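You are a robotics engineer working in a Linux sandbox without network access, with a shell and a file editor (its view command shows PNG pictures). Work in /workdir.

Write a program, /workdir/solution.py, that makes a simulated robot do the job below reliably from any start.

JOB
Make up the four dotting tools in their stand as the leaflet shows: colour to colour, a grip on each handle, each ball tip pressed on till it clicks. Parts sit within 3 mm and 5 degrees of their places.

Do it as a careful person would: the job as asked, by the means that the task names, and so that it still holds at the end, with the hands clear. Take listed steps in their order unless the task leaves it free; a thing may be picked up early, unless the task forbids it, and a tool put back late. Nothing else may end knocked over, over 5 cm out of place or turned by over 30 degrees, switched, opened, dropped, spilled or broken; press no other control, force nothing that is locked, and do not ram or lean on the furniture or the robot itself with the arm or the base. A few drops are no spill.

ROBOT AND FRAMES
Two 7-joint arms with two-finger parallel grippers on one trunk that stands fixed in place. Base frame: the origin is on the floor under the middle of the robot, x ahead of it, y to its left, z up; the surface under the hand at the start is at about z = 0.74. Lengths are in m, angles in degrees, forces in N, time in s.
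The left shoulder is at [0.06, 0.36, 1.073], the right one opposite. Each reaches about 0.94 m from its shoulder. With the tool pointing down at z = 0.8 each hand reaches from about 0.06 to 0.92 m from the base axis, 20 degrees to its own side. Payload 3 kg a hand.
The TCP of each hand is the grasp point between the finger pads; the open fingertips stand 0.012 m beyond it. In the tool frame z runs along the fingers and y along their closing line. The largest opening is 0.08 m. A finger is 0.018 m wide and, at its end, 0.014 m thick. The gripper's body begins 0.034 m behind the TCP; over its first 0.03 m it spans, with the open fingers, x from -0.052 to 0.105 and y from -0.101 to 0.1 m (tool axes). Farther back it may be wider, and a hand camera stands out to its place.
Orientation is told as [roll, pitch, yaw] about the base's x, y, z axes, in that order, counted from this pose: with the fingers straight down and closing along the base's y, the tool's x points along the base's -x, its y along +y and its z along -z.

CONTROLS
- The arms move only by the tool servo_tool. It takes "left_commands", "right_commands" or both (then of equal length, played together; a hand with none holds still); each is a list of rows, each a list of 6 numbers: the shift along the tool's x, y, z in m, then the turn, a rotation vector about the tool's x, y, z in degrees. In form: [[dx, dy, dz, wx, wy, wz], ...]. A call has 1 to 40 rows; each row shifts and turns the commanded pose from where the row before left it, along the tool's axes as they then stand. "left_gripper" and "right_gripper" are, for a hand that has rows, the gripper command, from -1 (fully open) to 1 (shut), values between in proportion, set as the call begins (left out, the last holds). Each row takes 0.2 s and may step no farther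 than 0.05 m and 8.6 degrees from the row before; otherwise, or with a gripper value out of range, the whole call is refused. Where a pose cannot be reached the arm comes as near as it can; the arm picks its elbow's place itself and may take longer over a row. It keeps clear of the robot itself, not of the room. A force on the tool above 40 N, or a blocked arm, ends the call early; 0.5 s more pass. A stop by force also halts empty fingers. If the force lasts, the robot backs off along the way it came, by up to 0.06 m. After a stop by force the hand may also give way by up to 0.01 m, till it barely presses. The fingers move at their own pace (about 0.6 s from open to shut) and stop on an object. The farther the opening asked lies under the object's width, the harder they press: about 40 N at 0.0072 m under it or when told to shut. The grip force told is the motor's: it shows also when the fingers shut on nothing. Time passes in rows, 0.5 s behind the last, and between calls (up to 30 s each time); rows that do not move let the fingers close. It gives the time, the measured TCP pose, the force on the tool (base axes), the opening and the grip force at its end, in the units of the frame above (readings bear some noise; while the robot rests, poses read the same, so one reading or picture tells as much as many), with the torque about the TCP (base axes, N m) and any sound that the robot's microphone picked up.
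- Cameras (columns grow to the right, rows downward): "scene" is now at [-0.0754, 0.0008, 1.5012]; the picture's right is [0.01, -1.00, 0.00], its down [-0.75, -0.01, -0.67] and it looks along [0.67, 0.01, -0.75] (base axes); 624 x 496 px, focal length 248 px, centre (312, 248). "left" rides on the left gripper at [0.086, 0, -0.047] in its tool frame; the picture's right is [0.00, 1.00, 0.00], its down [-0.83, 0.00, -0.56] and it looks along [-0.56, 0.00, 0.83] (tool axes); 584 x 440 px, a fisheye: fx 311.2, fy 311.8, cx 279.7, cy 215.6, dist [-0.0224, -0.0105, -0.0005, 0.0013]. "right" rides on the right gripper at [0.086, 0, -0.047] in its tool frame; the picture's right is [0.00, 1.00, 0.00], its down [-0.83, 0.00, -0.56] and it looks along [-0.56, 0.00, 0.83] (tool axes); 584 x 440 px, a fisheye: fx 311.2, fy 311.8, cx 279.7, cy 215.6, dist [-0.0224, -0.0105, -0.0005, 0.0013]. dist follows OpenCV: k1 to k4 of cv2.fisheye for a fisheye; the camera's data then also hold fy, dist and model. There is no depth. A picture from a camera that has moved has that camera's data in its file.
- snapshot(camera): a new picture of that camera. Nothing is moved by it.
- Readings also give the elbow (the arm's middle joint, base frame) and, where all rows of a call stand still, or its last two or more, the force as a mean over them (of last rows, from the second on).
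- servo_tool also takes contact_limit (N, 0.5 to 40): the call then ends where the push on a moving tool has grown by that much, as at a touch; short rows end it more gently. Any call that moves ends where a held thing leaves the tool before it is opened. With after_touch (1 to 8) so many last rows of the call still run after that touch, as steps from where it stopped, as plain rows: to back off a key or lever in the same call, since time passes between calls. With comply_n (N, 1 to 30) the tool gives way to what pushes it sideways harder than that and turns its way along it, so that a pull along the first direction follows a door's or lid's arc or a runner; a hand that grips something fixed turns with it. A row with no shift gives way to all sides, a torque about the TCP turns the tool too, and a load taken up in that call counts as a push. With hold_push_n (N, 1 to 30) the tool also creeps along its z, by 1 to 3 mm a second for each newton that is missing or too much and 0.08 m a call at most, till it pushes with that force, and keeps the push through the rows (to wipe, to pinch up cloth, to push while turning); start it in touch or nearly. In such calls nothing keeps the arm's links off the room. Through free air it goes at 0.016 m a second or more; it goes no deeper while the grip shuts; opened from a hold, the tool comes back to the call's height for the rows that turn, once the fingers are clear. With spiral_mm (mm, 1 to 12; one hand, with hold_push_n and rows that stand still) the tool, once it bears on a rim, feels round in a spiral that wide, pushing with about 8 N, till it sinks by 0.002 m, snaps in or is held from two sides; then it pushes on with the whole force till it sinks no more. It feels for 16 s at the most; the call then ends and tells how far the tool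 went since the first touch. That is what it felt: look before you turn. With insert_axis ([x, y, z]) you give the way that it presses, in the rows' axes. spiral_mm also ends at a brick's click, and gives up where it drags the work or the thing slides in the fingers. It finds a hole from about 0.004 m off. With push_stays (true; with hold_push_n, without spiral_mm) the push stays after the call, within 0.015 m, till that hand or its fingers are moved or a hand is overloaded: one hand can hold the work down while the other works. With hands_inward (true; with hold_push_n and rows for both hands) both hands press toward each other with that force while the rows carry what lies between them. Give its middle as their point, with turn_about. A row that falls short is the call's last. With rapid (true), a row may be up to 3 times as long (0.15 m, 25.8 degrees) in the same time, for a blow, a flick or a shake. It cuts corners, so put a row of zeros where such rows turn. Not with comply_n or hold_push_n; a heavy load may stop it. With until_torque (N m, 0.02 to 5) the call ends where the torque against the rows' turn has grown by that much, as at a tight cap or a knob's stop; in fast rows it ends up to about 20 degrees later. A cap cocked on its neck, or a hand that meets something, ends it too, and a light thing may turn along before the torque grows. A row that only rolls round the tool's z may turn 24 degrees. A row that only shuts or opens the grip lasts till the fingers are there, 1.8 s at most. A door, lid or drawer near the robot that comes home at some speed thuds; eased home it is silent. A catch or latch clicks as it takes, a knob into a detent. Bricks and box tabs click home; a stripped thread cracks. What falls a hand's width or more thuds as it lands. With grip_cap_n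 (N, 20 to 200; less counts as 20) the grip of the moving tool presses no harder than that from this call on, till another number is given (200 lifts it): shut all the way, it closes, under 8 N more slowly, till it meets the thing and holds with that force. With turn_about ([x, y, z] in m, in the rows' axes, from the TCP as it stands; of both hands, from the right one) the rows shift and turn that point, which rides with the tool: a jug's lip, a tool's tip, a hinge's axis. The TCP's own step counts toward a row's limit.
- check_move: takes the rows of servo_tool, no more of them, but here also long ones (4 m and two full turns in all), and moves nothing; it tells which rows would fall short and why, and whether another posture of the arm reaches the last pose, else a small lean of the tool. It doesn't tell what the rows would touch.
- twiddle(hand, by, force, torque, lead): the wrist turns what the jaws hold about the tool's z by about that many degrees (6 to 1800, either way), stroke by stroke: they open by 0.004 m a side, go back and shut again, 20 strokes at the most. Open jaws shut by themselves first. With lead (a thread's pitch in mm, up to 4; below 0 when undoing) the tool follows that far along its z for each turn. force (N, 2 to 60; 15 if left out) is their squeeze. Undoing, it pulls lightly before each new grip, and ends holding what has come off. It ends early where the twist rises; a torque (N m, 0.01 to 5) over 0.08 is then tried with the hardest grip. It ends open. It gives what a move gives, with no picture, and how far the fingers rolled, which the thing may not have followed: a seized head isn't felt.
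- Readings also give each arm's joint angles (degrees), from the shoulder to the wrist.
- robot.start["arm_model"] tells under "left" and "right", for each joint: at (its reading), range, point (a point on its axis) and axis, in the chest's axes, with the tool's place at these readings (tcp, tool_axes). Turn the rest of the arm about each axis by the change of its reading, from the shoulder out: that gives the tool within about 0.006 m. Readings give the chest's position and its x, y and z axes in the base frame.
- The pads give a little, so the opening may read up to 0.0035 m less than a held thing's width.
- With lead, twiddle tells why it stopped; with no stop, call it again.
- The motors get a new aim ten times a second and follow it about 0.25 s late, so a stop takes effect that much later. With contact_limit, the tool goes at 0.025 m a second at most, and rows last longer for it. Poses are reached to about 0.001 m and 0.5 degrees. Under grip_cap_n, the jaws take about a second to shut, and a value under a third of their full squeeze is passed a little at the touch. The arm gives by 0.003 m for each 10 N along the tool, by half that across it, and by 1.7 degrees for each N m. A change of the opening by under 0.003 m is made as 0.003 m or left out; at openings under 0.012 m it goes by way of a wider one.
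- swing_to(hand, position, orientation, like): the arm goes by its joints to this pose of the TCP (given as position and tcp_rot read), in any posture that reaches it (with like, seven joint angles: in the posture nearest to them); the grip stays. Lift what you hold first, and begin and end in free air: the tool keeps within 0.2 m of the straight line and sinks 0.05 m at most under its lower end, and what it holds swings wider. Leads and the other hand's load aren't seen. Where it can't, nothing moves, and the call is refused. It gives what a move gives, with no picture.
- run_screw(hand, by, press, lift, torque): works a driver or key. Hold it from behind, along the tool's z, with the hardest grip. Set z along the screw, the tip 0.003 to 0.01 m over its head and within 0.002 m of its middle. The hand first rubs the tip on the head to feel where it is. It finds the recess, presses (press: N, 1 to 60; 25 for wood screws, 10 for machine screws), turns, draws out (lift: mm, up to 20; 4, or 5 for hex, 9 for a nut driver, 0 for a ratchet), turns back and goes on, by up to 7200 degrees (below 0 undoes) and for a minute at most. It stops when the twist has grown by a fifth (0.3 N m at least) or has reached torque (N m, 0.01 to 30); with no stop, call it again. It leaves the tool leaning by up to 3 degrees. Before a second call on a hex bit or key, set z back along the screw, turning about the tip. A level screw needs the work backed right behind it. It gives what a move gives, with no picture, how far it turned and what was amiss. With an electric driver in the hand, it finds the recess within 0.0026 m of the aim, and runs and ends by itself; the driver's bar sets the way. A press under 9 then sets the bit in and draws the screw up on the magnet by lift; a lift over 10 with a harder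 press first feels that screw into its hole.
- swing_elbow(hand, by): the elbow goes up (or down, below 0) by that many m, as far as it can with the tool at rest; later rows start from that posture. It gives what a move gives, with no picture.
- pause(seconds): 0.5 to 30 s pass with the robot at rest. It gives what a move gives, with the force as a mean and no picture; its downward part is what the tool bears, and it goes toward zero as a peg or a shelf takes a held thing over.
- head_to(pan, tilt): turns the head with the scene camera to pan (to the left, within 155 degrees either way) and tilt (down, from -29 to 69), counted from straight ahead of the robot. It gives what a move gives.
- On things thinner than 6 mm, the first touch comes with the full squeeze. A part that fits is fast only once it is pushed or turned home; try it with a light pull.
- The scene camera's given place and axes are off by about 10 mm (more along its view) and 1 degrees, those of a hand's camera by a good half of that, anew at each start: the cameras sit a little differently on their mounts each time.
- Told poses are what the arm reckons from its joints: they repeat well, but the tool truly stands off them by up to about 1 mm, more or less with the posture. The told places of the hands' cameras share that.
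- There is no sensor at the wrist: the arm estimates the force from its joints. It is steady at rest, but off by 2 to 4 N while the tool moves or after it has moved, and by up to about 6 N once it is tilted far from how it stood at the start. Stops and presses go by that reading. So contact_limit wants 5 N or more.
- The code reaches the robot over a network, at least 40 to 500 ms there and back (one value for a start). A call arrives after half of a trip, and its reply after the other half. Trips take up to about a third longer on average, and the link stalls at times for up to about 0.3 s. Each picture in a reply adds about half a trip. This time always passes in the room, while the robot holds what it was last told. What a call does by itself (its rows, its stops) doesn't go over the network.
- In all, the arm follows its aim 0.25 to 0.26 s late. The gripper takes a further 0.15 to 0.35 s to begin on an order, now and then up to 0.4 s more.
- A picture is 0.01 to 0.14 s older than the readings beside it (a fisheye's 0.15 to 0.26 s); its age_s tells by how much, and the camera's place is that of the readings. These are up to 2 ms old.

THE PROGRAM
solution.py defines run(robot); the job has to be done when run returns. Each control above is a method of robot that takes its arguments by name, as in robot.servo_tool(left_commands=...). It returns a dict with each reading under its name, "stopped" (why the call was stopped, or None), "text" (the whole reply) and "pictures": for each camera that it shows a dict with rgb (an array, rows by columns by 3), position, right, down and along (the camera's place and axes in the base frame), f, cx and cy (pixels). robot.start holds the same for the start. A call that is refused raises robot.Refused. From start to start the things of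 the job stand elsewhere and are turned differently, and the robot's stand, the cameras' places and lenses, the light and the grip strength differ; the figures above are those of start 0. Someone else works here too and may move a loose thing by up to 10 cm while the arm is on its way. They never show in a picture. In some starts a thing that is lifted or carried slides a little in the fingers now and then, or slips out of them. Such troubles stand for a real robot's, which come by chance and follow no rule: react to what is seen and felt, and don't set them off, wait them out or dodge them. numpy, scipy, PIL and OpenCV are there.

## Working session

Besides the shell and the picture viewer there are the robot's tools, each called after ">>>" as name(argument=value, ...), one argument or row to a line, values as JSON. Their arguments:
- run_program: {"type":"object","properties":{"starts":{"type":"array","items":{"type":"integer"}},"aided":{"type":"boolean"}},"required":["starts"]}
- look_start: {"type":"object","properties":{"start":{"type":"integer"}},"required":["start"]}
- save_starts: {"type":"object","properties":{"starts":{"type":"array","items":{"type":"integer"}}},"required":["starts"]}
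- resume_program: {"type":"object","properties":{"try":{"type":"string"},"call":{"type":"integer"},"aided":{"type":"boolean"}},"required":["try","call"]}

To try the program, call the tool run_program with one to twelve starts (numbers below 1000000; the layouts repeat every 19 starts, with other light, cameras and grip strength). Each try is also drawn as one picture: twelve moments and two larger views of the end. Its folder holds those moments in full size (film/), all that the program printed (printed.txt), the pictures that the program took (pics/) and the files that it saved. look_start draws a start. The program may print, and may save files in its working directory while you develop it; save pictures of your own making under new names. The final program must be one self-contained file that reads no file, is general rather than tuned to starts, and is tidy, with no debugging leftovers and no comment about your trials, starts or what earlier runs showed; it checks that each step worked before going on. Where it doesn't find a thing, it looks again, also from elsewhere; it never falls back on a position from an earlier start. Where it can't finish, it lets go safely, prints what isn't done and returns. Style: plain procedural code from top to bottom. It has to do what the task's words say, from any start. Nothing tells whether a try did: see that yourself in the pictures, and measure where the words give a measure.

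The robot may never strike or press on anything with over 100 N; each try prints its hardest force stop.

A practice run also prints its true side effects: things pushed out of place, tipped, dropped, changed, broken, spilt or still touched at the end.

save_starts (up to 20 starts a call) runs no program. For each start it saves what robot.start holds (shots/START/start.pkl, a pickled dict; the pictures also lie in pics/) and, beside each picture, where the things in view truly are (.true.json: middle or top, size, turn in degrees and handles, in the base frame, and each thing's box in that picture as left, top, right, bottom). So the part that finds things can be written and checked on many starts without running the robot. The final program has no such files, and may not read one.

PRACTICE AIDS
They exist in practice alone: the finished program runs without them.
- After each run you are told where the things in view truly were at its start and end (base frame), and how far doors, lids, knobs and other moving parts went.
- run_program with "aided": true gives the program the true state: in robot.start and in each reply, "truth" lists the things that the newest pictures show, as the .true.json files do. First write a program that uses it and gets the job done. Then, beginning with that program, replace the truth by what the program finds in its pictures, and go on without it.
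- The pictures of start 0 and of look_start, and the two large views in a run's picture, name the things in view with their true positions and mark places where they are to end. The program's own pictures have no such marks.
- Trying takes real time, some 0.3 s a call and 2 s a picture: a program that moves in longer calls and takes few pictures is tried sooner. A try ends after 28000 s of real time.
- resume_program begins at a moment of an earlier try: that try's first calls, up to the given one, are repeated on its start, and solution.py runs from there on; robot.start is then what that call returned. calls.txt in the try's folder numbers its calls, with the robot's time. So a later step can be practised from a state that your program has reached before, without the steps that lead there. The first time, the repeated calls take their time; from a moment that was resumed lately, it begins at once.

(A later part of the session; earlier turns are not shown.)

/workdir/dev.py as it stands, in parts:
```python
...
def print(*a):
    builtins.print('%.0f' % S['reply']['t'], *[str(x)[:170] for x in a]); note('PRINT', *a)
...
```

>>> run_program(
  starts=[2,4,3,5,6,12],
  aided=true,
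)

```text
start 2: the program ran to its end; ended at 1211 s after 738 calls; force stops 0; side effects: none; picture: runs/018_start2/film.png
truly, at the start (base frame, m): tool stand middle [0.598, -0.055, 0.759], turned -155.0 degrees; red tool handle middle [0.529, 0.303, 0.758], turned 84.0 degrees; grey finger grip middle [0.493, -0.232, 0.76], turned -79.0 degrees; yellow tool handle middle [0.513, 0.154, 0.758], turned 84.0 degrees; grey finger grip middle [0.502, -0.281, 0.76], turned -79.0 degrees; green tool handle middle [0.518, 0.204, 0.758], turned 84.0 degrees; grey finger grip middle [0.512, -0.331, 0.76], turned -79.0 degrees; blue tool handle middle [0.524, 0.254, 0.758], turned 84.0 degrees; grey finger grip middle [0.521, -0.38, 0.76], turned -79.0 degrees; red ball tip middle [0.581, -0.317, 0.763], turned 101.0 degrees; yellow ball tip middle [0.571, -0.268, 0.764], turned 101.0 degrees; green ball tip middle [0.562, -0.219, 0.766], turned 101.0 degrees; blue ball tip middle [0.59, -0.366, 0.768], turned 101.0 degrees; tip tray middle [0.542, -0.299, 0.745], turned -79.0 degrees; handle tray middle [0.525, 0.228, 0.749], turned -96.0 degrees
truly, at the end (base frame, m): tool stand middle [0.598, -0.055, 0.759], turned -155.0 degrees; red tool handle middle [0.682, -0.022, 0.8], turned 21.0 degrees; grey finger grip middle [0.628, -0.048, 0.827], turned -67.0 degrees; yellow tool handle middle [0.627, -0.048, 0.8], turned 20.0 degrees; grey finger grip middle [0.682, -0.023, 0.827], turned 64.0 degrees; green tool handle middle [0.573, -0.073, 0.8], turned -174.0 degrees; grey finger grip middle [0.518, -0.099, 0.827], turned 36.0 degrees; blue tool handle middle [0.518, -0.098, 0.8], turned 26.0 degrees; grey finger grip middle [0.573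, -0.073, 0.827], turned -73.0 degrees; red ball tip middle [0.682, -0.022, 0.86], turned 172.0 degrees; yellow ball tip middle [0.627, -0.048, 0.861], turned 80.0 degrees; green ball tip middle [0.573, -0.073, 0.864], turned -99.0 degrees; blue ball tip middle [0.519, -0.099, 0.865], turned -103.0 degrees; yellow fabric paint middle [0.51, 0.5, 0.779], turned -60.0 degrees; tip tray middle [0.541, -0.299, 0.745], turned -79.0 degrees; pink fabric paint middle [0.51, 0.565, 0.779], turned -75.0 degrees
207 green handle: dropped on purpose
378 red grip: dropped on purpose
538 yellow grip: dropped on purpose
615 green grip: dropped on purpose
727 blue grip: dropped on purpose
913 green tip: dropped on purpose
950 green tip: the fingers missed the tip
1076 blue tip: dropped on purpose
1110 blue tip: the tip is not between the fingers
1211 All four tools are made up.

start 4: the program ran to its end; ended at 2533 s after 1344 calls; force stops 0; side effects: none; picture: runs/018_start4/film.png
truly, at the start (base frame, m): tool stand middle [0.763, -0.136, 0.759], turned 98.0 degrees; red tool handle middle [0.716, 0.252, 0.758], turned 76.0 degrees; grey finger grip middle [0.554, -0.24, 0.76], turned -98.0 degrees; yellow tool handle middle [0.681, 0.106, 0.758], turned 76.0 degrees; grey finger grip middle [0.547, -0.29, 0.76], turned -98.0 degrees; green tool handle middle [0.693, 0.155, 0.758], turned 76.0 degrees; grey finger grip middle [0.541, -0.339, 0.76], turned -98.0 degrees; blue tool handle middle [0.705, 0.203, 0.758], turned 76.0 degrees; grey finger grip middle [0.534, -0.389, 0.76], turned -98.0 degrees; red ball tip middle [0.61, -0.349, 0.763], turned 82.0 degrees; yellow ball tip middle [0.617, -0.299, 0.764], turned 82.0 degrees; green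 ball tip middle [0.624, -0.25, 0.766], turned 82.0 degrees; blue ball tip middle [0.603, -0.398, 0.768], turned 82.0 degrees; handle tray middle [0.703, 0.177, 0.749], turned -104.0 degrees; tip tray middle [0.579, -0.319, 0.745], turned -98.0 degrees; leaflet middle [0.945, -0.017, 0.873], turned -90.0 degrees
truly, at the end (base frame, m): tool stand middle [0.763, -0.136, 0.759], turned 98.0 degrees; red tool handle middle [0.769, -0.226, 0.8], turned -3.0 degrees; grey finger grip middle [0.745, -0.047, 0.827], turned -37.0 degrees; yellow tool handle middle [0.762, -0.167, 0.8], turned 20.0 degrees; grey finger grip middle [0.754, -0.107, 0.827], turned -91.0 degrees; green tool handle middle [0.753, -0.107, 0.8], turned 28.0 degrees; grey finger grip middle [0.762, -0.167, 0.827], turned -8.0 degrees; blue tool handle middle [0.745, -0.048, 0.8], turned 51.0 degrees; grey finger grip middle [0.769, -0.226, 0.827], turned 147.0 degrees; red ball tip middle [0.77, -0.226, 0.86], turned 155.0 degrees; yellow ball tip middle [0.762, -0.166, 0.861], turned 96.0 degrees; green ball tip middle [0.727, -0.065, 0.785], turned 62.0 degrees; blue ball tip middle [0.745, -0.047, 0.865], turned 177.0 degrees; yellow fabric paint middle [0.56, 0.45, 0.779], turned -60.0 degrees; pink fabric paint middle [0.56, 0.515, 0.779], turned -75.0 degrees; tip tray middle [0.578, -0.319, 0.745], turned -98.0 degrees
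381 blue grip: dropped on purpose
591 red grip: dropped on purpose
755 blue tip: dropped on purpose
908 blue tip: the tip does not click
1064 green tip: dropped on purpose
1160 green tip: no tip was found that a hand can take
1254 green tip: no tip was found that a hand can take
1360 green tip: no tip was found that a hand can take
1454 green tip: no tip was found that a hand can take
1558 green tip: no tip was found that a hand can take
1666 green tip: no tip was found that a hand can take
1726 yellow tip: dropped on purpose
1821 red tip: dropped on purpose
2043 green tip: no tip was found that a hand can take
2122 green tip: no tip was found that a hand can take
2200 green tip: no tip was found that a hand can take
2280 green tip: no tip was found that a hand can take
2359 green tip: no tip was found that a hand can take
2439 green tip: no tip was found that a hand can take
2518 green tip: no tip was found that a hand can take
2532 Not done: green tip

start 3: the program ran to its end; ended at 4933 s after 2350 calls; force stops 0; side effects: none; picture: runs/018_start3/film.png
truly, at the start (base frame, m): tool stand middle [0.868, 0.019, 0.759], turned 94.0 degrees; red tool handle middle [0.701, 0.323, 0.758], turned 93.0 degrees; grey finger grip middle [0.739, -0.199, 0.76], turned -74.0 degrees; yellow tool handle middle [0.709, 0.173, 0.758], turned 93.0 degrees; grey finger grip middle [0.752, -0.247, 0.76], turned -74.0 degrees; green tool handle middle [0.706, 0.223, 0.758], turned 93.0 degrees; grey finger grip middle [0.766, -0.295, 0.76], turned -74.0 degrees; blue tool handle middle [0.703, 0.273, 0.758], turned 93.0 degrees; grey finger grip middle [0.779, -0.344, 0.76], turned -74.0 degrees; red ball tip middle [0.833, -0.277, 0.763],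 turned 106.0 degrees; yellow ball tip middle [0.82, -0.229, 0.764], turned 106.0 degrees; green ball tip middle [0.807, -0.18, 0.766], turned 106.0 degrees; blue ball tip middle [0.847, -0.325, 0.768], turned 106.0 degrees; tip tray middle [0.793, -0.262, 0.745], turned -74.0 degrees; handle tray middle [0.709, 0.248, 0.749], turned -87.0 degrees
truly, at the end (base frame, m): tool stand middle [0.868, 0.019, 0.759], turned 94.0 degrees; red tool handle middle [0.868, -0.071, 0.8], turned -176.0 degrees; grey finger grip middle [0.863, -0.011, 0.827], turned -74.0 degrees; yellow tool handle middle [0.864, -0.012, 0.8], turned -169.0 degrees; grey finger grip middle [0.814, -0.092, 0.749], turned -11.0 degrees; green tool handle middle [0.86, 0.048, 0.8], turned -156.0 degrees; grey finger grip middle [0.86, 0.048, 0.827], turned -68.0 degrees; blue tool handle middle [0.87, 0.218, 0.747], turned 150.0 degrees; grey finger grip middle [0.868, -0.071, 0.827], turned -77.0 degrees; red ball tip middle [0.856, -0.295, 0.752], turned 30.0 degrees; yellow ball tip middle [0.863, -0.012, 0.861], turned -176.0 degrees; green ball tip middle [0.848, -0.02, 0.785], turned 169.0 degrees; blue ball tip middle [0.847, -0.325, 0.768], turned 106.0 degrees; yellow fabric paint middle [0.71, 0.5, 0.779], turned -60.0 degrees; fabric paint caddy middle [0.625, 0.57, 0.753], turned -90.0 degrees; pink fabric paint middle [0.71, 0.565, 0.779], turned -75.0 degrees
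seen
214 blue handle: dropped on purpose
301 blue handle: no handle was found that a hand can take
386 blue handle: no handle was found that a hand can take
472 blue handle: no handle was found that a hand can take
557 blue handle: no handle was found that a hand can take
647 blue handle: no handle was found that a hand can take
953 blue handle: no handle was found that a hand can take
1025 blue handle: no handle was found that a hand can take
1097 blue handle: no handle was found that a hand can take
1169 blue handle: no handle was found that a hand can take
1241 blue handle: no handle was found that a hand can take
1312 blue handle: no handle was found that a hand can take
1386 blue handle: no handle was found that a hand can take
1430 green grip: dropped on purpose
1581 yellow grip: dropped on purpose
1680 red grip: dropped on purpose
1862 green tip: dropped on purpose
1966 green tip: no tip was found that a hand can take
2068 green tip: no tip was found that a hand can take
2170 green tip: no tip was found that a hand can take
2279 green tip: no tip was found that a hand can take
2380 green tip: no tip was found that a hand can take
2485 green tip: no tip was found that a hand can take
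2532 yellow tip: dropped on purpose
2640 red tip: dropped on purpose
2686 red tip: the right hand was stopped: stopped in row 5 (right hand): the held thing left the tool; the commanded pose is now the measured one
2809 red tip: no tip was found that a hand can take
2949 red tip: no tip was found that a hand can take
3081 red tip: no tip was found that a hand can take
3212 red tip: no tip was found that a hand can take
3380 red tip: the tip is no longer where it was seen
3452 green tip: no tip was found that a hand can take
3530 green tip: no tip was found that a hand can take
3600 green tip: no tip was found that a hand can take
3688 green tip: no tip was found that a hand can take
3756 green tip: no tip was found that a hand can take
3830 green tip: no tip was found that a hand can take
3905 green tip: no tip was found that a hand can take
4047 red tip: the tip is no longer where it was seen
4209 red tip: the tip is no longer where it was seen
4300 red tip: the tip is no longer where it was seen
4441 red tip: no tip was found that a hand can take
4614 red tip: the tip is no longer where it was seen
4772 red tip: the tip is no longer where it was seen
4911 red tip: no tip was found that a hand can take
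4932 Not done: red tip, green tip, blue handle, blue grip, blue tip

start 5: the program ran to its end; ended at 3108 s after 1981 calls; force stops 1, the hardest at 40 N; side effects: none; picture: runs/018_start5/film.png
truly, at the start (base frame, m): tool stand middle [0.701, 0.055, 0.759], turned -19.0 degrees; red tool handle middle [0.713, 0.355, 0.758], turned 103.0 degrees; grey finger grip middle [0.595, -0.162, 0.76], turned -79.0 degrees; yellow tool handle middle [0.746, 0.209, 0.758], turned 103.0 degrees; grey finger grip middle [0.605, -0.211, 0.76], turned -79.0 degrees; green tool handle middle [0.735, 0.257, 0.758], turned 103.0 degrees; grey finger grip middle [0.614, -0.26, 0.76], turned -79.0 degrees; blue tool handle middle [0.724, 0.306, 0.758], turned 103.0 degrees; grey finger grip middle [0.624, -0.309, 0.76], turned -79.0 degrees; red ball tip middle [0.683, -0.246, 0.763], turned 101.0 degrees; yellow ball tip middle [0.673, -0.197, 0.764], turned 101.0 degrees; green ball tip middle [0.663, -0.148, 0.766], turned 101.0 degrees; blue ball tip middle [0.693, -0.295, 0.768], turned 101.0 degrees; tip tray middle [0.644, -0.229, 0.745], turned -79.0 degrees; handle tray middle [0.734, 0.282, 0.749], turned -77.0 degrees
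truly, at the end (base frame, m): tool stand middle [0.701, 0.055, 0.759], turned -19.0 degrees; red tool handle middle [0.631, 0.128, 0.747], turned 71.0 degrees; grey finger grip middle [0.675, 0.07, 0.827], turned -62.0 degrees; yellow tool handle middle [0.675, 0.07, 0.8], turned 26.0 degrees; grey finger grip middle [0.732, 0.051, 0.827], turned 30.0 degrees; green tool handle middle [0.732, 0.051, 0.8], turned 74.0 degrees; grey finger grip middle [0.789, 0.032, 0.827], turned 150.0 degrees; blue tool handle middle [0.789, 0.031, 0.8], turned -173.0 degrees; grey finger grip middle [0.598, 0.03, 0.749], turned -146.0 degrees; red ball tip middle [0.676, -0.249, 0.763], turned 103.0 degrees; yellow ball tip middle [0.675, 0.07, 0.861], turned -65.0 degrees; green ball tip middle [0.732, 0.051, 0.863], turned 136.0 degrees; blue ball tip middle [0.789, 0.032, 0.865], turned -140.0 degrees; yellow fabric paint middle [0.61, 0.5, 0.779], turned -60.0 degrees; pink fabric paint middle [0.61, 0.565, 0.779], turned -75.0 degrees; fabric paint caddy middle [0.525, 0.57, 0.753], turned -90.0 degrees
150 green handle: dropped on purpose
177 green handle: the fingers missed the handle
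256 green handle: the fingers missed the handle
336 green handle: the fingers missed the handle
424 green handle: the fingers missed the handle
506 green handle: the fingers missed the handle
590 green handle: the fingers missed the handle
692 red handle: dropped on purpose
716 red handle: the handle is no longer where it was seen
801 red handle: the handle is no longer where it was seen
886 red handle: the handle is no longer where it was seen
971 red handle: the handle is no longer where it was seen
1057 red handle: the handle is no longer where it was seen
1142 red handle: the handle is no longer where it was seen
1172 green handle: the fingers missed the handle
1200 green handle: the fingers missed the handle
1279 green handle: the fingers missed the handle
1360 green handle: the left hand was stopped: stopped in row 1 (left hand): the force on the tool passed its limit at 40 N (the readings are from after the stop); the commande
1549 red handle: the handle is no longer where it was seen
1577 red handle: the handle is no longer where it was seen
1661 red handle: the handle is no longer where it was seen
1745 red handle: the handle is no longer where it was seen
1832 red handle: the handle is no longer where it was seen
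1917 red handle: the handle is no longer where it was seen
2004 red handle: the handle is no longer where it was seen
2090 green grip: dropped on purpose
2163 yellow grip: dropped on purpose
2238 blue tip: dropped on purpose
2309 blue tip: the right hand was stopped: stopped in row 5 (right hand): the held thing left the tool; the commanded pose is now the measured one
2411 green tip: dropped on purpose
2517 yellow tip: dropped on purpose
2553 yellow tip: the fingers missed the tip
2665 yellow tip: the tip is no longer where it was seen
2707 yellow tip: the tip is no longer where it was seen
2814 yellow tip: the fingers missed the tip
2934 yellow tip: the fingers missed the tip
3108 Not done: red handle, red grip, red tip

start 6: the program ran to its end; ended at 1977 s after 1309 calls; force stops 0; side effects: tools grip3 on the floor; picture: runs/018_start6/film.png
truly, at the start (base frame, m): tool stand middle [0.672, -0.026, 0.759], turned 89.0 degrees; red tool handle middle [0.568, 0.327, 0.758], turned 67.0 degrees; grey finger grip middle [0.53, -0.291, 0.76], turned -98.0 degrees; yellow tool handle middle [0.509, 0.189, 0.758], turned 67.0 degrees; grey finger grip middle [0.522, -0.34, 0.76], turned -98.0 degrees; green tool handle middle [0.529, 0.235, 0.758], turned 67.0 degrees; grey finger grip middle [0.515, -0.39, 0.76], turned -98.0 degrees; blue tool handle middle [0.548, 0.281, 0.758], turned 67.0 degrees; grey finger grip middle [0.508, -0.439, 0.76], turned -98.0 degrees; red ball tip middle [0.584, -0.4, 0.763], turned 82.0 degrees; yellow ball tip middle [0.592, -0.35, 0.764], turned 82.0 degrees; green ball tip middle [0.599, -0.301, 0.766], turned 82.0 degrees; blue ball tip middle [0.577, -0.449, 0.768], turned 82.0 degrees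; tip tray middle [0.553, -0.37, 0.745], turned -98.0 degrees; handle tray middle [0.542, 0.256, 0.749], turned -113.0 degrees
truly, at the end (base frame, m): tool stand middle [0.672, -0.026, 0.759], turned 89.0 degrees; red tool handle middle [0.663, -0.116, 0.8], turned 19.0 degrees; grey finger grip middle [0.665, -0.056, 0.827], turned 2.0 degrees; yellow tool handle middle [0.665, -0.056, 0.8], turned 48.0 degrees; grey finger grip middle [0.668, 0.063, 0.827], turned -93.0 degrees; green tool handle middle [0.666, 0.004, 0.8], turned 26.0 degrees; grey finger grip middle [0.666, 0.004, 0.827], turned -98.0 degrees; blue tool handle middle [0.668, 0.064, 0.8], turned 31.0 degrees; red ball tip middle [0.584, -0.4, 0.763], turned 82.0 degrees; yellow ball tip middle [0.665, -0.056, 0.861], turned 29.0 degrees; green ball tip middle [0.667, 0.004, 0.863], turned -95.0 degrees; blue ball tip middle [0.668, 0.064, 0.865], turned -170.0 degrees; yellow fabric paint middle [0.51, 0.45, 0.779], turned -60.0 degrees; pink fabric paint middle [0.51, 0.515, 0.779], turned -75.0 degrees; tip tray middle [0.553, -0.371, 0.745], turned -98.0 degrees; handle tray middle [0.543, 0.256, 0.749], turned -113.0 degrees
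189 yellow handle: dropped on purpose
335 blue grip: dropped on purpose
468 yellow grip: dropped on purpose
595 red grip: the grip is no longer where it was seen
656 red grip: the grip is no longer where it was seen
756 red grip: the grip is no longer where it was seen
850 red grip: the grip is no longer where it was seen
927 red grip: the grip is no longer where it was seen
990 red grip: no grip was found that a hand can take
1054 red grip: no grip was found that a hand can take
1132 red grip: the grip is no longer where it was seen
1209 red grip: the grip is no longer where it was seen
1274 red grip: no grip was found that a hand can take
1351 red grip: the grip is no longer where it was seen
1397 red grip: the grip is no longer where it was seen
1486 red grip: no grip was found that a hand can take
1555 red grip: the grip is no longer where it was seen
1599 blue tip: dropped on purpose
1677 green tip: dropped on purpose
1708 green tip: the right hand was stopped: stopped in row 3 (right hand): the held thing left the tool; the commanded pose is now the measured one
1746 green tip: the right hand was stopped: stopped in row 7 (right hand): the held thing left the tool; the commanded pose is now the measured one
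1850 yellow tip: dropped on purpose
1977 Not done: red grip, red tip

start 12: the program ran to its end; ended at 1629 s after 1082 calls; force stops 0; side effects: none; picture: runs/018_start12/film.png
truly, at the start (base frame, m): tool stand middle [0.622, 0.028, 0.759], turned 155.0 degrees; red tool handle middle [0.506, 0.364, 0.758], turned 112.0 degrees; grey finger grip middle [0.497, -0.238, 0.76], turned -70.0 degrees; yellow tool handle middle [0.563, 0.225, 0.758], turned 112.0 degrees; grey finger grip middle [0.514, -0.285, 0.76], turned -70.0 degrees; green tool handle middle [0.544, 0.272, 0.758], turned 112.0 degrees; grey finger grip middle [0.531, -0.332, 0.76], turned -70.0 degrees; blue tool handle middle [0.525, 0.318, 0.758], turned 112.0 degrees; grey finger grip middle [0.549, -0.379, 0.76], turned -70.0 degrees; red ball tip middle [0.597, -0.308, 0.763], turned 110.0 degrees; yellow ball tip middle [0.58, -0.261, 0.764], turned 110.0 degrees; green ball tip middle [0.563, -0.214, 0.766], turned 110.0 degrees; blue ball tip middle [0.614, -0.355, 0.768], turned 110.0 degrees; tip tray middle [0.556, -0.297, 0.745], turned -70.0 degrees; handle tray middle [0.539, 0.296, 0.749], turned -68.0 degrees; leaflet middle [0.887, -0.014, 0.873], turned -87.0 degrees
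truly, at the end (base frame, m): tool stand middle [0.622, 0.028, 0.759], turned 155.0 degrees; red tool handle middle [0.701, -0.015, 0.8], turned 22.0 degrees; grey finger grip middle [0.701, -0.015, 0.827], turned -58.0 degrees; yellow tool handle middle [0.646, 0.01, 0.8], turned 21.0 degrees; grey finger grip middle [0.537, 0.06, 0.827], turned 48.0 degrees; green tool handle middle [0.592, 0.035, 0.8], turned 29.0 degrees; grey finger grip middle [0.646, 0.01, 0.827], turned 87.0 degrees; blue tool handle middle [0.537, 0.06, 0.8], turned 29.0 degrees; grey finger grip middle [0.592, 0.035, 0.827], turned 81.0 degrees; red ball tip middle [0.701, -0.015, 0.86], turned 108.0 degrees; yellow ball tip middle [0.646, 0.01, 0.861], turned 170.0 degrees; green ball tip middle [0.592, 0.035, 0.863], turned 130.0 degrees; blue ball tip middle [0.538, 0.06, 0.865], turned 159.0 degrees; yellow fabric paint middle [0.51, 0.5, 0.779], turned -60.0 degrees; handle tray middle [0.538, 0.296, 0.749], turned -68.0 degrees; tip tray middle [0.555, -0.299, 0.745], turned -70.0 degrees
319 red grip: dropped on purpose
394 yellow grip: dropped on purpose
489 green grip: dropped on purpose
507 green grip: the grip is no longer where it was seen
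687 blue grip: the grip is no longer where it was seen
797 blue grip: dropped on purpose
835 blue grip: the grip is no longer where it was seen
930 blue grip: the grip is no longer where it was seen
1102 red tip: dropped on purpose
1202 yellow tip: dropped on purpose
1241 yellow tip: the fingers missed the tip
1508 blue tip: dropped on purpose
1629 All four tools are made up.
```

```bash
cd /workdir; cat show.py; cat t29.py; python3 show.py 018_start5 150 260 'CHOOSE|CLOSE_IN|PRINT|take|FIT|SPOT handle green' | cut -c1-260 | head -50
```

```text
import sys,re
d,t0,t1=sys.argv[1],float(sys.argv[2]),float(sys.argv[3])
pat=sys.argv[4] if len(sys.argv)>4 else None
for l in open(f'runs/{d}/out.txt'):
    t=float(l.split()[0])
    if t0<=t<=t1:
        l=re.sub(r'"(left|right) joints allow[^"]*",? ?','',l.rstrip()).replace('[]','').replace(', ',',').replace('.0,',',').replace('.0]',']').replace('fit_part<','').replace('move<','')
        if pat is None or re.search(pat,l): print(l[:230])
from lib import *
import sys
L=log('runs/'+sys.argv[1])
ims=[];lab=[]
for t in sys.argv[2:]:
    i=max(i for i,e in enumerate(L) if e['t']<=float(t)+0.05)
    ims.append(L[i]['pic']['rgb'][120:400,120:440]);lab.append('%d %s'%(i,t))
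grid(ims,4,1.25,labels=lab)
 164.3 SPOT handle green [([720,253,757],(0.7),False_)]
 164.3 CHOOSE_GRASP (3.9,{'hand': 'left','yaw': 13,'share': None},'handle green base[671,242.2,758.6] axis[55.8,12.6,-2.1] m=0.70 s=1.4')
 170.2 CLOSE_IN handle green base[670.4,241.8,761.8] axis[55.7,13,-3] m=0.80 s=1.1
 171.2   servo l [701.4,249.3,803.2] [0,-0.1,12.8] j[-8,41,19,103,-20,39,35] F[0.1,0.2,1.9] w30.0 settle<take<take 
 173.4   servo l [701.7,248.7,764.4] [0,-0.1,12.8] j[-7,46,17,101,-21,36,36] F[-0.2,0.3,1.2] w30.0 shift<take<take 
 173.4 PIC 35 left take<take<pick_up<bring
 173.4 FIT fit_loose<take<take n3 handle green base[670.8,241.8,760.9] axis[55.7,13.1,-2.7] m=0.75 s=0.7 d[0.5,-0.1,-0.9]
 173.4 FIT fit_still<take<take n1 handle green base[670.9,241.7,760.8] axis[55.7,13.1,-2.7] m=0.81 s=0.4 d[0.1,-0,-0.1]
 175.3   servo l [701.6,248.8,764.4] [0,-0.1,12.8] j[-7,46,17,101,-21,36,36] F[-0.1,0.9,1] w21.7 set_jaws<close_on<take 
 176.9   servo l [701.6,248.8,764.5] [0,-0.1,12.8] j[-7,46,17,101,-21,36,36] F[0.1,0,1] w29.7 set_jaws<close_on<take 
 176.9 PRINT green handle: the fingers missed the handle
 191.3 SPOT handle green [([720,253,757],(0.74),False_)]
 196.0 SPOT handle green [([721,252,756],(0.71),False_)]
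 201.3 SPOT handle green [([720,253,757],(0.72),False_)]
 206.1 SPOT handle green [([721,254,756],(0.72),False_)]
 212.3 SPOT handle green 
 216.9 SPOT handle green [([724,255,754],(0.63),False_)]
 225.4 SPOT handle green 
 230.5 SPOT handle green 
 236.1 SPOT handle green 
 240.8 SPOT handle green 
 240.8 CHOOSE_GRASP (7.8,{'hand': 'left','yaw': 13,'share': None},'handle green base[671.3,241.5,758.1] axis[55.8,13,-1.8] m=0.74 s=1.3')
 248.7 CLOSE_IN handle green base[671.1,241.6,761] axis[55.7,13.2,-2.6] m=0.80 s=0.8
 249.8   servo l [701.9,249.1,803.1] [0,0,13.4] j[-7,41,18,102,-18,39,35] F[-0.2,0.2,0.6] w29.7 settle<take<take 
 252.1   servo l [702.9,249,763.3] [0,0,13.3] j[-5,46,16,101,-20,36,35] F[-1.7,-0.1,0.8] w29.7 shift<take<take 
 252.1 PIC 58 left take<take<pick_up<bring
 252.1 FIT fit_loose<take<take n3 handle green base[671.5,241.3,760.4] axis[55.7,13.4,-2.4] m=0.65 s=0.5 d[0.4,-0.3,-0.6]
 252.1 FIT fit_still<take<take n1 handle green base[671.7,241.2,760.3] axis[55.7,13.3,-2.4] m=0.81 s=0.7 d[0.2,-0.1,-0.1]
 254.0   servo l [702.8,249.2,763.4] [-0.1,0,13.4] j[-5,46,16,101,-20,36,35] F[-1.8,0.1,1.1] w21.7 set_jaws<close_on<take 
 255.6   servo l [702.9,249.1,763.5] [0,0,13.3] j[-5,46,16,101,-20,36,35] F[-1.8,-0.2,0.9] w29.7 set_jaws<close_on<take 
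 255.6 PRINT green handle: the fingers missed the handle
```

```bash
cd /workdir; python3 show.py 018_start5 692 810 'CHOOSE|CLOSE_IN|PRINT|close_in|SPOT handle red' | cut -c1-260 | head -30
```

```text
 705.2 SPOT handle red [([631,128,745],(0.58),False_)]
 705.2 CHOOSE_GRASP (13.6,{'hand': 'right','yaw': 94,'share': 0.2},'handle red base[582.7,143.9,746] axis[54.2,-18.5,-1.1] m=0.58 s=0.4')
 709.8   servo l [519.9,390.3,999.5] [-0.2,0,0.3] j[1,-9,-4,141,-1,49,-3] F[0.4,0,1.3] w30.0 travel<park<close_in 
 714.0   servo r [609.5,141.8,904.9] [0,0.1,93.5] j[30,47,18,74,-15,61,-44] F[-1.4,-1.2,-0.5] w65.5 travel<close_in<g 
 714.0 PIC 173 right close_in<g<pick_up<bring
 715.9   servo r [608.9,141.9,804] [0,0.1,93.5] j[31,56,16,74,-17,52,-43] F[-1.7,-0.4,2.1] w65.5 close_in<g<pick_up 
 715.9 PIC 174 right close_in<g<pick_up<bring
 715.9 PRINT red handle: the handle is no longer where it was seen
 733.0 SPOT handle red [([631,127,746],(0.61),False_)]
 738.2 SPOT handle red [([631,127,745],(0.7),False_)]
 742.6 SPOT handle red [([630,127,747],(0.61),False_)]
 749.7 SPOT handle red [([630,128,745],(0.59),False_)]
 758.0 SPOT handle red 
 765.5 SPOT handle red [([628,130,749],(0.69),False_)]
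 774.3 SPOT handle red 
 782.3 SPOT handle red [([631,134,754],(0.49),False_)]
 789.3 SPOT handle red 
 793.6 SPOT handle red 
 793.6 CHOOSE_GRASP (17.9,{'hand': 'right','yaw': 93,'share': 0.2},'handle red base[583.1,143.2,745.7] axis[54.1,-18.9,-0.6] m=0.70 s=1.3')
 799.3   servo r [609.5,140.5,904.1] [-0.1,0.3,93.2] j[28,48,21,75,-18,61,-42] F[-1.2,-0.3,0.1] w65.5 travel<close_in<g 
 799.3 PIC 195 right close_in<g<pick_up<bring
 801.3   servo r [609.9,140.2,802.3] [0,-0.1,93.2] j[29,57,19,74,-20,52,-42] F[-1.2,-2.2,0.6] w65.5 close_in<g<pick_up 
 801.3 PIC 196 right close_in<g<pick_up<bring
 801.3 PRINT red handle: the handle is no longer where it was seen
```

```bash
cd /workdir; python3 t29.py 018_start5 170.2 173.4 714 715.9 2553 2665 2707 2814; python3 show.py 018_start5 2517 2940 'CHOOSE|CLOSE_IN|PRINT|close_on' | cut -c1-220 | head -40
```

```text
2517.0 PRINT yellow tip: dropped on purpose
2531.9 CHOOSE_GRASP (11.7,{'hand': 'right','yaw': 74,'share': 0.5},'tip yellow base[668.6,-10.8,746.8] axis[56.9,6.5,-0.5] m=0.61 s=0.6')
2542.8 CLOSE_IN tip yellow base[668.7,-10.4,745.2] axis[57.1,4.3,1.4] m=0.64 s=0.8
2551.6   servo r [686.6,-11.6,753.4] [-0.2,0.1,74] j[16,57,17,81,-20,45,-34] F[-1.1,-1.4,-2.3] w20.5 set_jaws<close_on<take 
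2553.2   servo r [686.6,-11.6,753.4] [-0.2,0.1,74] j[16,57,17,81,-20,45,-34] F[-1.1,-1.4,-2.3] w47.5 set_jaws<close_on<take 
2553.2 PRINT yellow tip: the fingers missed the tip
2643.9 CHOOSE_GRASP (9.8,{'hand': 'left','yaw': -27,'share': 0.35},'tip yellow base[536.4,613.8,755.5] axis[-51.1,25.8,2.6] m=0.44 s=1.9')
2665.3 PRINT yellow tip: the tip is no longer where it was seen
2680.5 CHOOSE_GRASP (0.8,{'hand': 'left','yaw': -133,'share': None},'tip yellow base[538,621.9,751] axis[-39.3,-41.7,0.7] m=0.44 s=1.2')
2706.7 PRINT yellow tip: the tip is no longer where it was seen
2795.5 CHOOSE_GRASP (16.4,{'hand': 'right','yaw': 73,'share': 0.7},'tip yellow base[677.8,-11.7,745.9] axis[50.5,27.1,1.2] m=0.66 s=0.7')
2803.9 CLOSE_IN tip yellow base[678.1,-11.5,745.5] axis[50.6,26.9,-0.2] m=0.61 s=0.5
2812.6   servo r [686.9,-10,754.3] [-0.2,-0.1,73.1] j[13,58,21,81,-25,46,-31] F[-2.1,-1.8,1.1] w20.3 set_jaws<close_on<take 
2814.2   servo r [686.9,-10,754.3] [-0.2,-0.1,73.1] j[13,58,21,81,-25,46,-31] F[-2,-0.8,1.2] w32.3 set_jaws<close_on<take 
2814.2 PRINT yellow tip: the fingers missed the tip
2906.0 CHOOSE_GRASP (20.9,{'hand': 'right','yaw': 79,'share': 0.7},'tip yellow base[681.2,-13.6,745.9] axis[47.7,31.7,1.6] m=0.64 s=0.8')
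2925.4 CLOSE_IN tip yellow base[680.6,-13,745.8] axis[48.1,31.1,0.3] m=0.60 s=0.6
2932.6   servo r [688.4,-9.8,752.4] [0.1,-0.1,78.3] j[12,59,23,80,-27,46,-36] F[-0.8,-4.1,-0.5] w19.8 set_jaws<close_on<take 
2933.9   servo r [688.3,-9.4,752.6] [0,-0.1,78.3] j[12,59,23,80,-27,46,-36] F[-0.7,-2,-0.8] w32.8 set_jaws<close_on<take 
2933.9 PRINT yellow tip: the fingers missed the tip
```

View /workdir/pics/a.png

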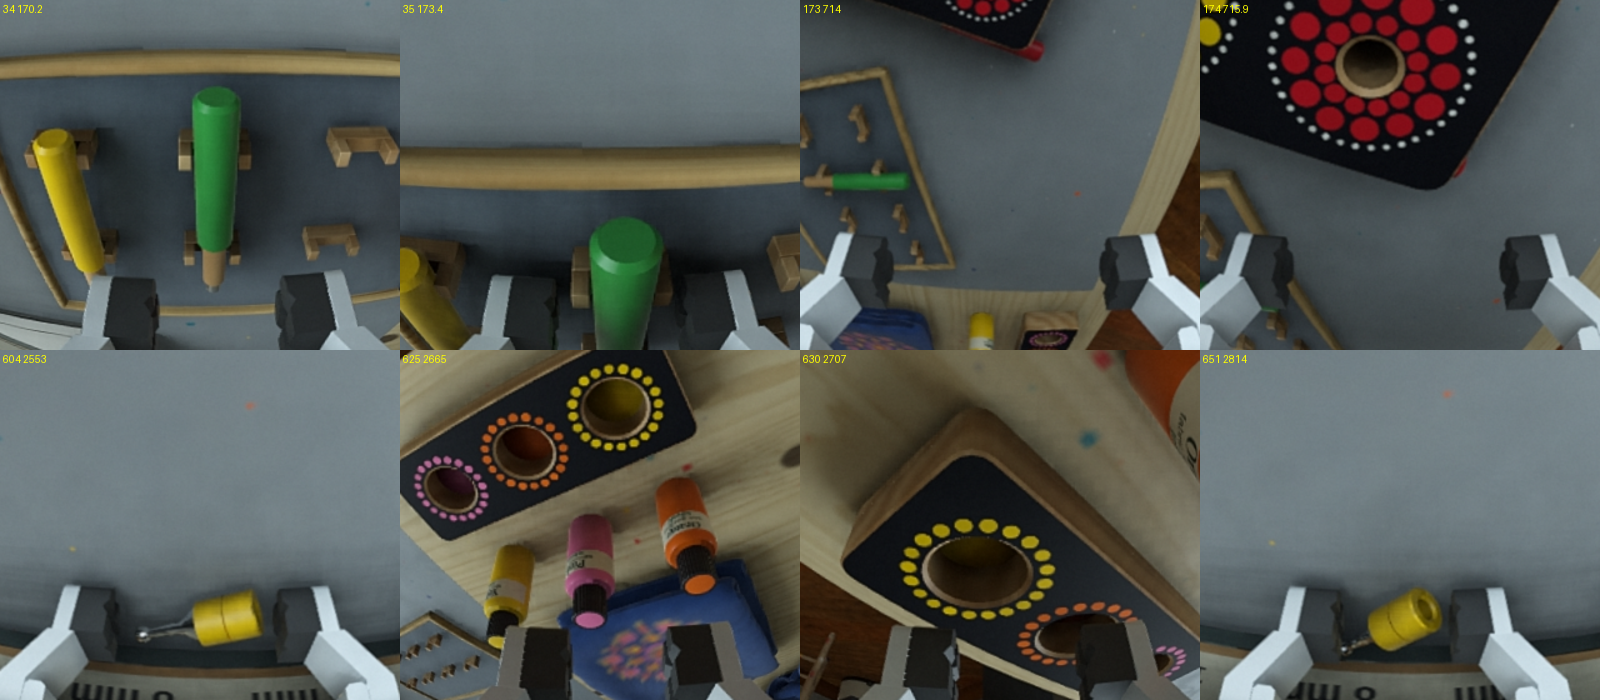

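```bash
cd /workdir; python3 - <<'E'
import glob,re
for f in sorted(glob.glob('runs/*/out.txt')):
    stand=None; job=None; last=None; tclose=None
    for l in open(f):
        m=re.search(r'FIT_STAND \[([-\d., ]+)\]',l)
        if m: stand=[float(x) for x in m.group(1).split(',')]
        if '=====' in l: job=l.split('=====')[1].strip()
        if 'close_on' in l and 'servo' in l: tclose=float(l.split()[0])
        if 'held thing left' in l and 'PRINT' not in l:
            m=re.search(r'^\s*([\d.]+)\s+servo (\w) \[([-\d., ]+)\].* w[-\d.]+ (\S+)',l)
            p=[float(x) for x in m.group(3).split(',')]
            print(f.split('/')[1],job,m.group(1),'dt %.1f'%(float(m.group(1))-(tclose or 0)),m.group(2),p,'stand d=%.0f'%(((p[0]-stand[0])**2+(p[1]-stand[1])**2)**.5) if stand else '',m.group(4)[:50])
E
```

```text
012_start3 tip blue 1024.6 dt 1.7 l [700.1, 22.9, 806.5] stand d=160 move<shift<take<pick_up
013_start104 grip blue 458.1 dt 1.5 r [630.0, -181.4, 815.3] stand d=244 move<shift<take<pick_up
013_start105 tip red 549.2 dt 4.8 r [606.2, -36.1, 930.3] stand d=87 move<travel<line_up<seat
013_start99 handle green 144.8 dt 9.0 r [734.3, -103.5, 977.6] stand d=40 move<travel<line_up<seat
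018_start3 tip red 2685.9 dt 3.8 r [843.7, -254.4, 946.8] stand d=274 move<travel<lookouts<free_spot
018_start5 tip blue 2308.6 dt 2.9 r [628.6, -55.5, 955.0] stand d=136 move<travel<lookouts<free_spot
018_start6 tip green 1708.3 dt 4.0 r [579.2, -242.0, 965.4] stand d=232 move<travel<lookouts<free_spot
018_start6 tip green 1745.7 dt 10.0 r [559.0, -99.9, 937.2] stand d=129 move<travel<set_down<bring
```

```bash
cd /workdir; python3 show.py 018_start3 2640 2812 'CHOOSE|CLOSE_IN|PRINT|SPOT tip red|take|CHECK' | cut -c1-220 | head -30; python3 show.py 018_start6 1677 1790 'CHOOSE|CLOSE_IN|PRINT|close_on|CHECK|left the' | cut -c1-220 | head -30;  python3 show.py 018_start5 2238 2350 'CHOOSE|CLOSE_IN|PRINT|close_on|CHECK|left the' | cut -c1-220 | head -30; python3 show.py 018_start5 1279 1400 'CHOOSE|CLOSE_IN|PRINT|take|CHECK|left the' | cut -c1-250 | head -30
```

```text
2640.0   servo r [837.7,-241.9,930] [8.6,53.6,126] j[20,53,-3,67,-58,67,-75] F[0.2,0,1.1] w0.0 take<pick_up<bring 
2640.0 PRINT red tip: dropped on purpose
2658.9 SPOT tip red [([851,-273,752],(0.79),False_)]
2658.9 CHOOSE_GRASP (11.2,{'hand': 'right','yaw': -68,'share': None},'tip red base[844.7,-256,751.8] axis[21,-53.3,1.1] m=0.79 s=0.4')
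2670.9 CLOSE_IN tip red base[844.9,-257.1,751.3] axis[21,-53.3,0.1] m=0.75 s=0.6
2673.5   servo r [843.8,-253.4,799.3] [0.2,-0.1,-68.4] j[13,69,-11,49,11,62,72] F[1.9,-0.8,0.7] w30.0 settle<take<take 
2674.6   servo r [843.9,-254.9,796.8] [0.2,-0.1,-68.4] j[13,69,-11,49,11,62,72] F[1.8,-0.3,0.9] w30.0 shift<settle<take 
2675.7   servo r [844.2,-253.9,797.7] [0.2,-0.1,-68.4] j[13,69,-11,49,11,62,72] F[2.4,-1,-0.2] w30.0 shift<settle<take 
2676.7   servo r [844.1,-254,797.6] [0.2,-0.1,-68.4] j[13,69,-11,49,11,62,72] F[2.3,-0.9,-0.3] w30.0 shift<settle<take 
2679.5   servo r [842.7,-255,761] [0.2,-0.1,-68.4] j[12,74,-10,46,11,61,72] F[1.1,-0.8,4] w30.0 shift<take<take ["stopped in row 8 (right hand): the force on the tool changed by as much as was asked; the commanded pose n
2679.5 PIC 538 right take<take<pick_up<bring
2679.5 FIT fit_loose<take<take n3 tip red base[844.9,-256.6,752.1] axis[21.1,-53.3,-0.4] m=0.64 s=0.6 d[-0,0.4,0.8]
2679.5 FIT fit_still<take<take n1 tip red base[845.1,-256.6,752.1] axis[21.1,-53.3,-0.4] m=0.56 s=0.6 d[0.2,-0,0.1]
2682.1   servo r [842.7,-255.1,761] [0.2,-0.1,-68.4] j[12,74,-10,46,11,61,72] F[1.2,-1.1,3.7] w13.0 set_jaws<close_on<take 
2683.6   servo r [842.8,-254.7,810.5] [-0.1,0,-68.4] j[13,68,-11,50,11,63,72] F[2.5,-2.4,0.7] w13.0 shift<take<take 
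2683.6 PIC 539 right take<take<pick_up<bring
2683.6 CHECK_HOLD tip red base[-2.2,1.4,8.9] axis[-57.3,0,0.5] m=0.64 s=0.6 slid 0.0
2685.9 PRINT red tip: the right hand was stopped: stopped in row 5 (right hand): the held thing left the tool; the commanded pose is now the measured one
2702.2 SPOT tip red [([855,-294,752],(0.65),False_)]
2702.2 CHOOSE_GRASP (inf,{'hand': 'left','yaw': -239,'share': None},'tip red base[864.7,-309.4,751] axis[-29.6,49,1.8] m=0.65 s=0.6')
2712.2 SPOT tip red [([855,-294,752],(0.65),False_)]
2712.2 CHOOSE_GRASP (inf,{'hand': 'left','yaw': -239,'share': None},'tip red base[865,-309.4,751.5] axis[-29.7,49,0.1] m=0.65 s=0.5')
2721.7 SPOT tip red [([855,-293,752],(0.66),False_)]
2721.7 CHOOSE_GRASP (inf,{'hand': 'left','yaw': -239,'share': None},'tip red base[864.3,-309.1,752.2] axis[-29.3,49.2,0.9] m=0.66 s=0.5')
2733.1 SPOT tip red [([857,-295,750],(0.6),False_)]
2733.1 CHOOSE_GRASP (inf,{'hand': 'left','yaw': -239,'share': None},'tip red base[866.2,-310.6,749.6] axis[-29.8,48.9,2.3] m=0.60 s=0.2')
2745.8 SPOT tip red 
2759.2 SPOT tip red 
2777.2 SPOT tip red 
2783.0 SPOT tip red 
1677.0 PRINT green tip: dropped on purpose
1690.0 CHOOSE_GRASP (10.3,{'hand': 'right','yaw': -43,'share': 0.35},'tip green base[585.2,-309.4,752] axis[-39.4,-41.6,2.2] m=0.60 s=0.9')
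1697.7 CLOSE_IN tip green base[585.6,-309.1,751.3] axis[-39.2,-41.7,1.4] m=0.57 s=0.4
1704.3   servo r [573,-326,763.5] [0.1,0.1,-43.5] j[5,29,-1,132,2,18,46] F[0.3,0.9,2.3] w41.0 set_jaws<close_on<take 
1705.6 CHECK_HOLD tip green base[2.8,21.1,11.6] axis[0,-57.3,-1.2] m=0.56 s=0.4 slid 0.0
1708.3   servo r [579.2,-242,965.4] [-0.2,4.2,-31.5] j[10,6,2,126,3,50,42] F[0.1,0.2,1.3] w0.0 travel<lookouts<free_spot ['heard: thud','stopped in row 3 (right hand): the held thing left the tool; the commanded pose is 
1708.3 PRINT green tip: the right hand was stopped: stopped in row 3 (right hand): the held thing left the tool; the commanded pose is now the measured one
1720.6 CHOOSE_GRASP (10.3,{'hand': 'right','yaw': -29,'share': 0.35},'tip green base[535.6,-313.9,751.9] axis[-28.2,-49.9,0.1] m=0.66 s=0.4')
1728.4 CLOSE_IN tip green base[535.9,-314,751] axis[-28.4,-49.7,-0.2] m=0.56 s=0.3
1735.7   servo r [527.8,-332.5,757.4] [0,0.1,-29.6] j[6,26,-2,141,4,13,30] F[-1.5,-0.1,1.5] w41.0 set_jaws<close_on<take 
1736.9 CHECK_HOLD tip green base[2.3,20.2,6.1] axis[0.2,-57.3,0.1] m=0.54 s=0.3 slid 0.0
1743.4 CHECK_HOLD tip green base[2.3,20.2,6.1] axis[0.2,-57.3,0.1] m=0.54 s=0.3 slid 0.0
1745.7   servo r [559,-99.9,937.2] [0.2,2,39.2] j[16,14,12,122,-4,47,-9] F[0,1.6,1.3] w14.4 travel<set_down<bring ['heard: thud','stopped in row 7 (right hand): the held thing left the tool; the commanded pose is now the
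1745.7 PRINT green tip: the right hand was stopped: stopped in row 7 (right hand): the held thing left the tool; the commanded pose is now the measured one
1759.4 CHOOSE_GRASP (4,{'hand': 'right','yaw': 126,'share': None},'tip green base[562.5,-48.5,747.3] axis[-33.5,46.5,-1.5] m=0.68 s=1.1')
1769.5 CLOSE_IN tip green base[562.7,-47.9,747.8] axis[-34.6,45.6,-2.1] m=0.55 s=0.4
1777.7   servo r [563.8,-50.3,755] [-0.3,-0.2,127.2] j[11,41,20,115,-26,28,-78] F[-0.8,0.3,2.6] w12.9 set_jaws<close_on<take 
1778.9 CHECK_HOLD tip green base[-4.8,1,7.1] axis[-57.3,-0,2.4] m=0.50 s=1.8 slid -2.1
1782.8 CHECK_HOLD tip green base[-3.6,0.7,7.2] axis[-57.3,0,2.3] m=0.58 s=1.0 slid -0.8
2238.0 PRINT blue tip: dropped on purpose
2251.8 CHOOSE_GRASP (3,{'hand': 'right','yaw': 59,'share': None},'tip blue base[675.3,-276.7,752] axis[29.7,48.9,-3] m=0.54 s=0.6')
2261.2 CLOSE_IN tip blue base[674.3,-276.5,751.9] axis[33.5,46.4,-3.3] m=0.52 s=0.9
2267.7   servo r [672.2,-279,763.3] [-0.2,0,54.3] j[-2,41,10,110,-12,30,-38] F[-1.5,-0.9,0.5] w12.7 set_jaws<close_on<take 
2268.9 CHECK_HOLD tip blue base[-2.7,0.2,10.3] axis[-57.1,-2.8,3.9] m=0.57 s=1.4 slid 0.0
2275.2 CHECK_HOLD tip blue base[-2.7,0.2,10.3] axis[-57.1,-2.8,3.9] m=0.57 s=1.4 slid 0.0
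2289.6 CHOOSE_GRASP (11.2,{'hand': 'right','yaw': 53,'share': 0.35},'tip blue base[605.1,-71.2,746.5] axis[49.5,28.9,-1.1] m=0.61 s=0.9')
2297.3 CLOSE_IN tip blue base[604.9,-70.3,745.5] axis[49.7,28.4,-2] m=0.56 s=0.6
2305.7   servo r [629.2,-55.7,753.9] [-0.1,0,52.6] j[15,46,14,102,-18,34,-13] F[-0.1,-0.8,-0.2] w10.0 set_jaws<close_on<take 
2306.8 CHECK_HOLD tip blue base[27.3,10.4,6.6] axis[-53.1,-21.5,2.3] m=0.47 s=1.0 slid 0.0
2308.6   servo r [628.6,-55.5,955] [0,0,52.6] j[11,25,19,104,-10,53,-18] F[-2.2,0.3,0.5] w0.0 travel<lookouts<free_spot ['stopped in row 5 (right hand): the held thing left the tool; the commanded pose is now the measure
2308.6 PRINT blue tip: the right hand was stopped: stopped in row 5 (right hand): the held thing left the tool; the commanded pose is now the measured one
2323.2 CHOOSE_GRASP (2.9,{'hand': 'right','yaw': 40,'share': None},'tip blue base[648,-28.9,747.9] axis[43.9,36.7,-2.7] m=0.54 s=0.6')
2331.2 CLOSE_IN tip blue base[648.4,-28.2,746.9] axis[44.2,36.1,-5.1] m=0.53 s=1.1
2337.8   servo r [645.8,-30.4,752.8] [-0.3,-0.1,39.2] j[15,50,16,95,-21,38,2] F[-0.5,-0.3,-0.6] w12.7 set_jaws<close_on<take 
2339.0 CHECK_HOLD tip blue base[-2.8,-0.4,5.2] axis[-57.1,-0,4.8] m=0.39 s=0.5 slid 0.1
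2343.3 CHECK_HOLD tip blue base[-3.1,0.2,4.9] axis[-57.2,0,3.5] m=0.53 s=1.3 slid -0.1
1279.2   servo l [702.1,248.5,761.8] [0,-0.1,9.5] j[25,46,-16,101,20,36,7] F[-0.9,-0.5,1.4] w29.7 set_jaws<close_on<take 
1279.2 PRINT green handle: the fingers missed the handle
1345.7 CHOOSE_GRASP (9.6,{'hand': 'left','yaw': 10,'share': 0.35},'handle green base[670.1,242.3,758] axis[56.5,9.6,-1.2] m=0.75 s=1.3')
1353.7 CLOSE_IN handle green base[670.9,242.6,760.3] axis[56.5,9.5,-2.4] m=0.76 s=1.1
1354.8   servo l [735.6,254.2,802.8] [-0.1,0.2,9.9] j[8,44,1,94,-1,42,20] F[-0.9,0.5,1.3] w21.7 settle<take<take 
1355.6   servo l [735.3,254.3,802.4] [-0.1,0.3,9.9] j[8,44,1,94,-1,42,20] F[-0.7,0.6,1.5] w21.7 shift<settle<take 
1356.4   servo l [735.5,253.2,802.6] [-0.1,0.3,9.9] j[8,44,1,94,-1,42,20] F[-0.9,1.1,1.1] w21.7 shift<settle<take 
1358.9   servo l [736.2,252.7,772.2] [-0.1,0.3,9.9] j[8,48,1,93,-1,40,20] F[-0.3,0,0.9] w21.7 shift<take<take ["stopped in row 9 (left hand): the force on the tool changed by as much as was asked; the commanded pose now lies on th
1358.9 PIC 340 left take<take<pick_up<bring
1358.9 FIT fit_loose<take<take n3 handle green base[671,242.5,759.9] axis[56.5,9.6,-2.3] m=0.76 s=0.2 d[0.1,-0.1,-0.4]
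1358.9 FIT fit_still<take<take n1 handle green base[671,242.5,760] axis[56.5,9.5,-2.3] m=0.86 s=0.2 d[-0,-0,0]
1360.3   servo l [735.7,252.4,776.2] [-0.1,0.3,9.9] j[8,47,1,93,-1,40,20] F[-0.9,0,2.2] w0.0 set_jaws<close_on<take ['stopped in row 1 (left hand): the force on the tool passed its limit at 40 N (the readings are from after the st
1360.3 PRINT green handle: the left hand was stopped: stopped in row 1 (left hand): the force on the tool passed its limit at 40 N (the readings are from after the stop); the commanded pose is now the measured one
```

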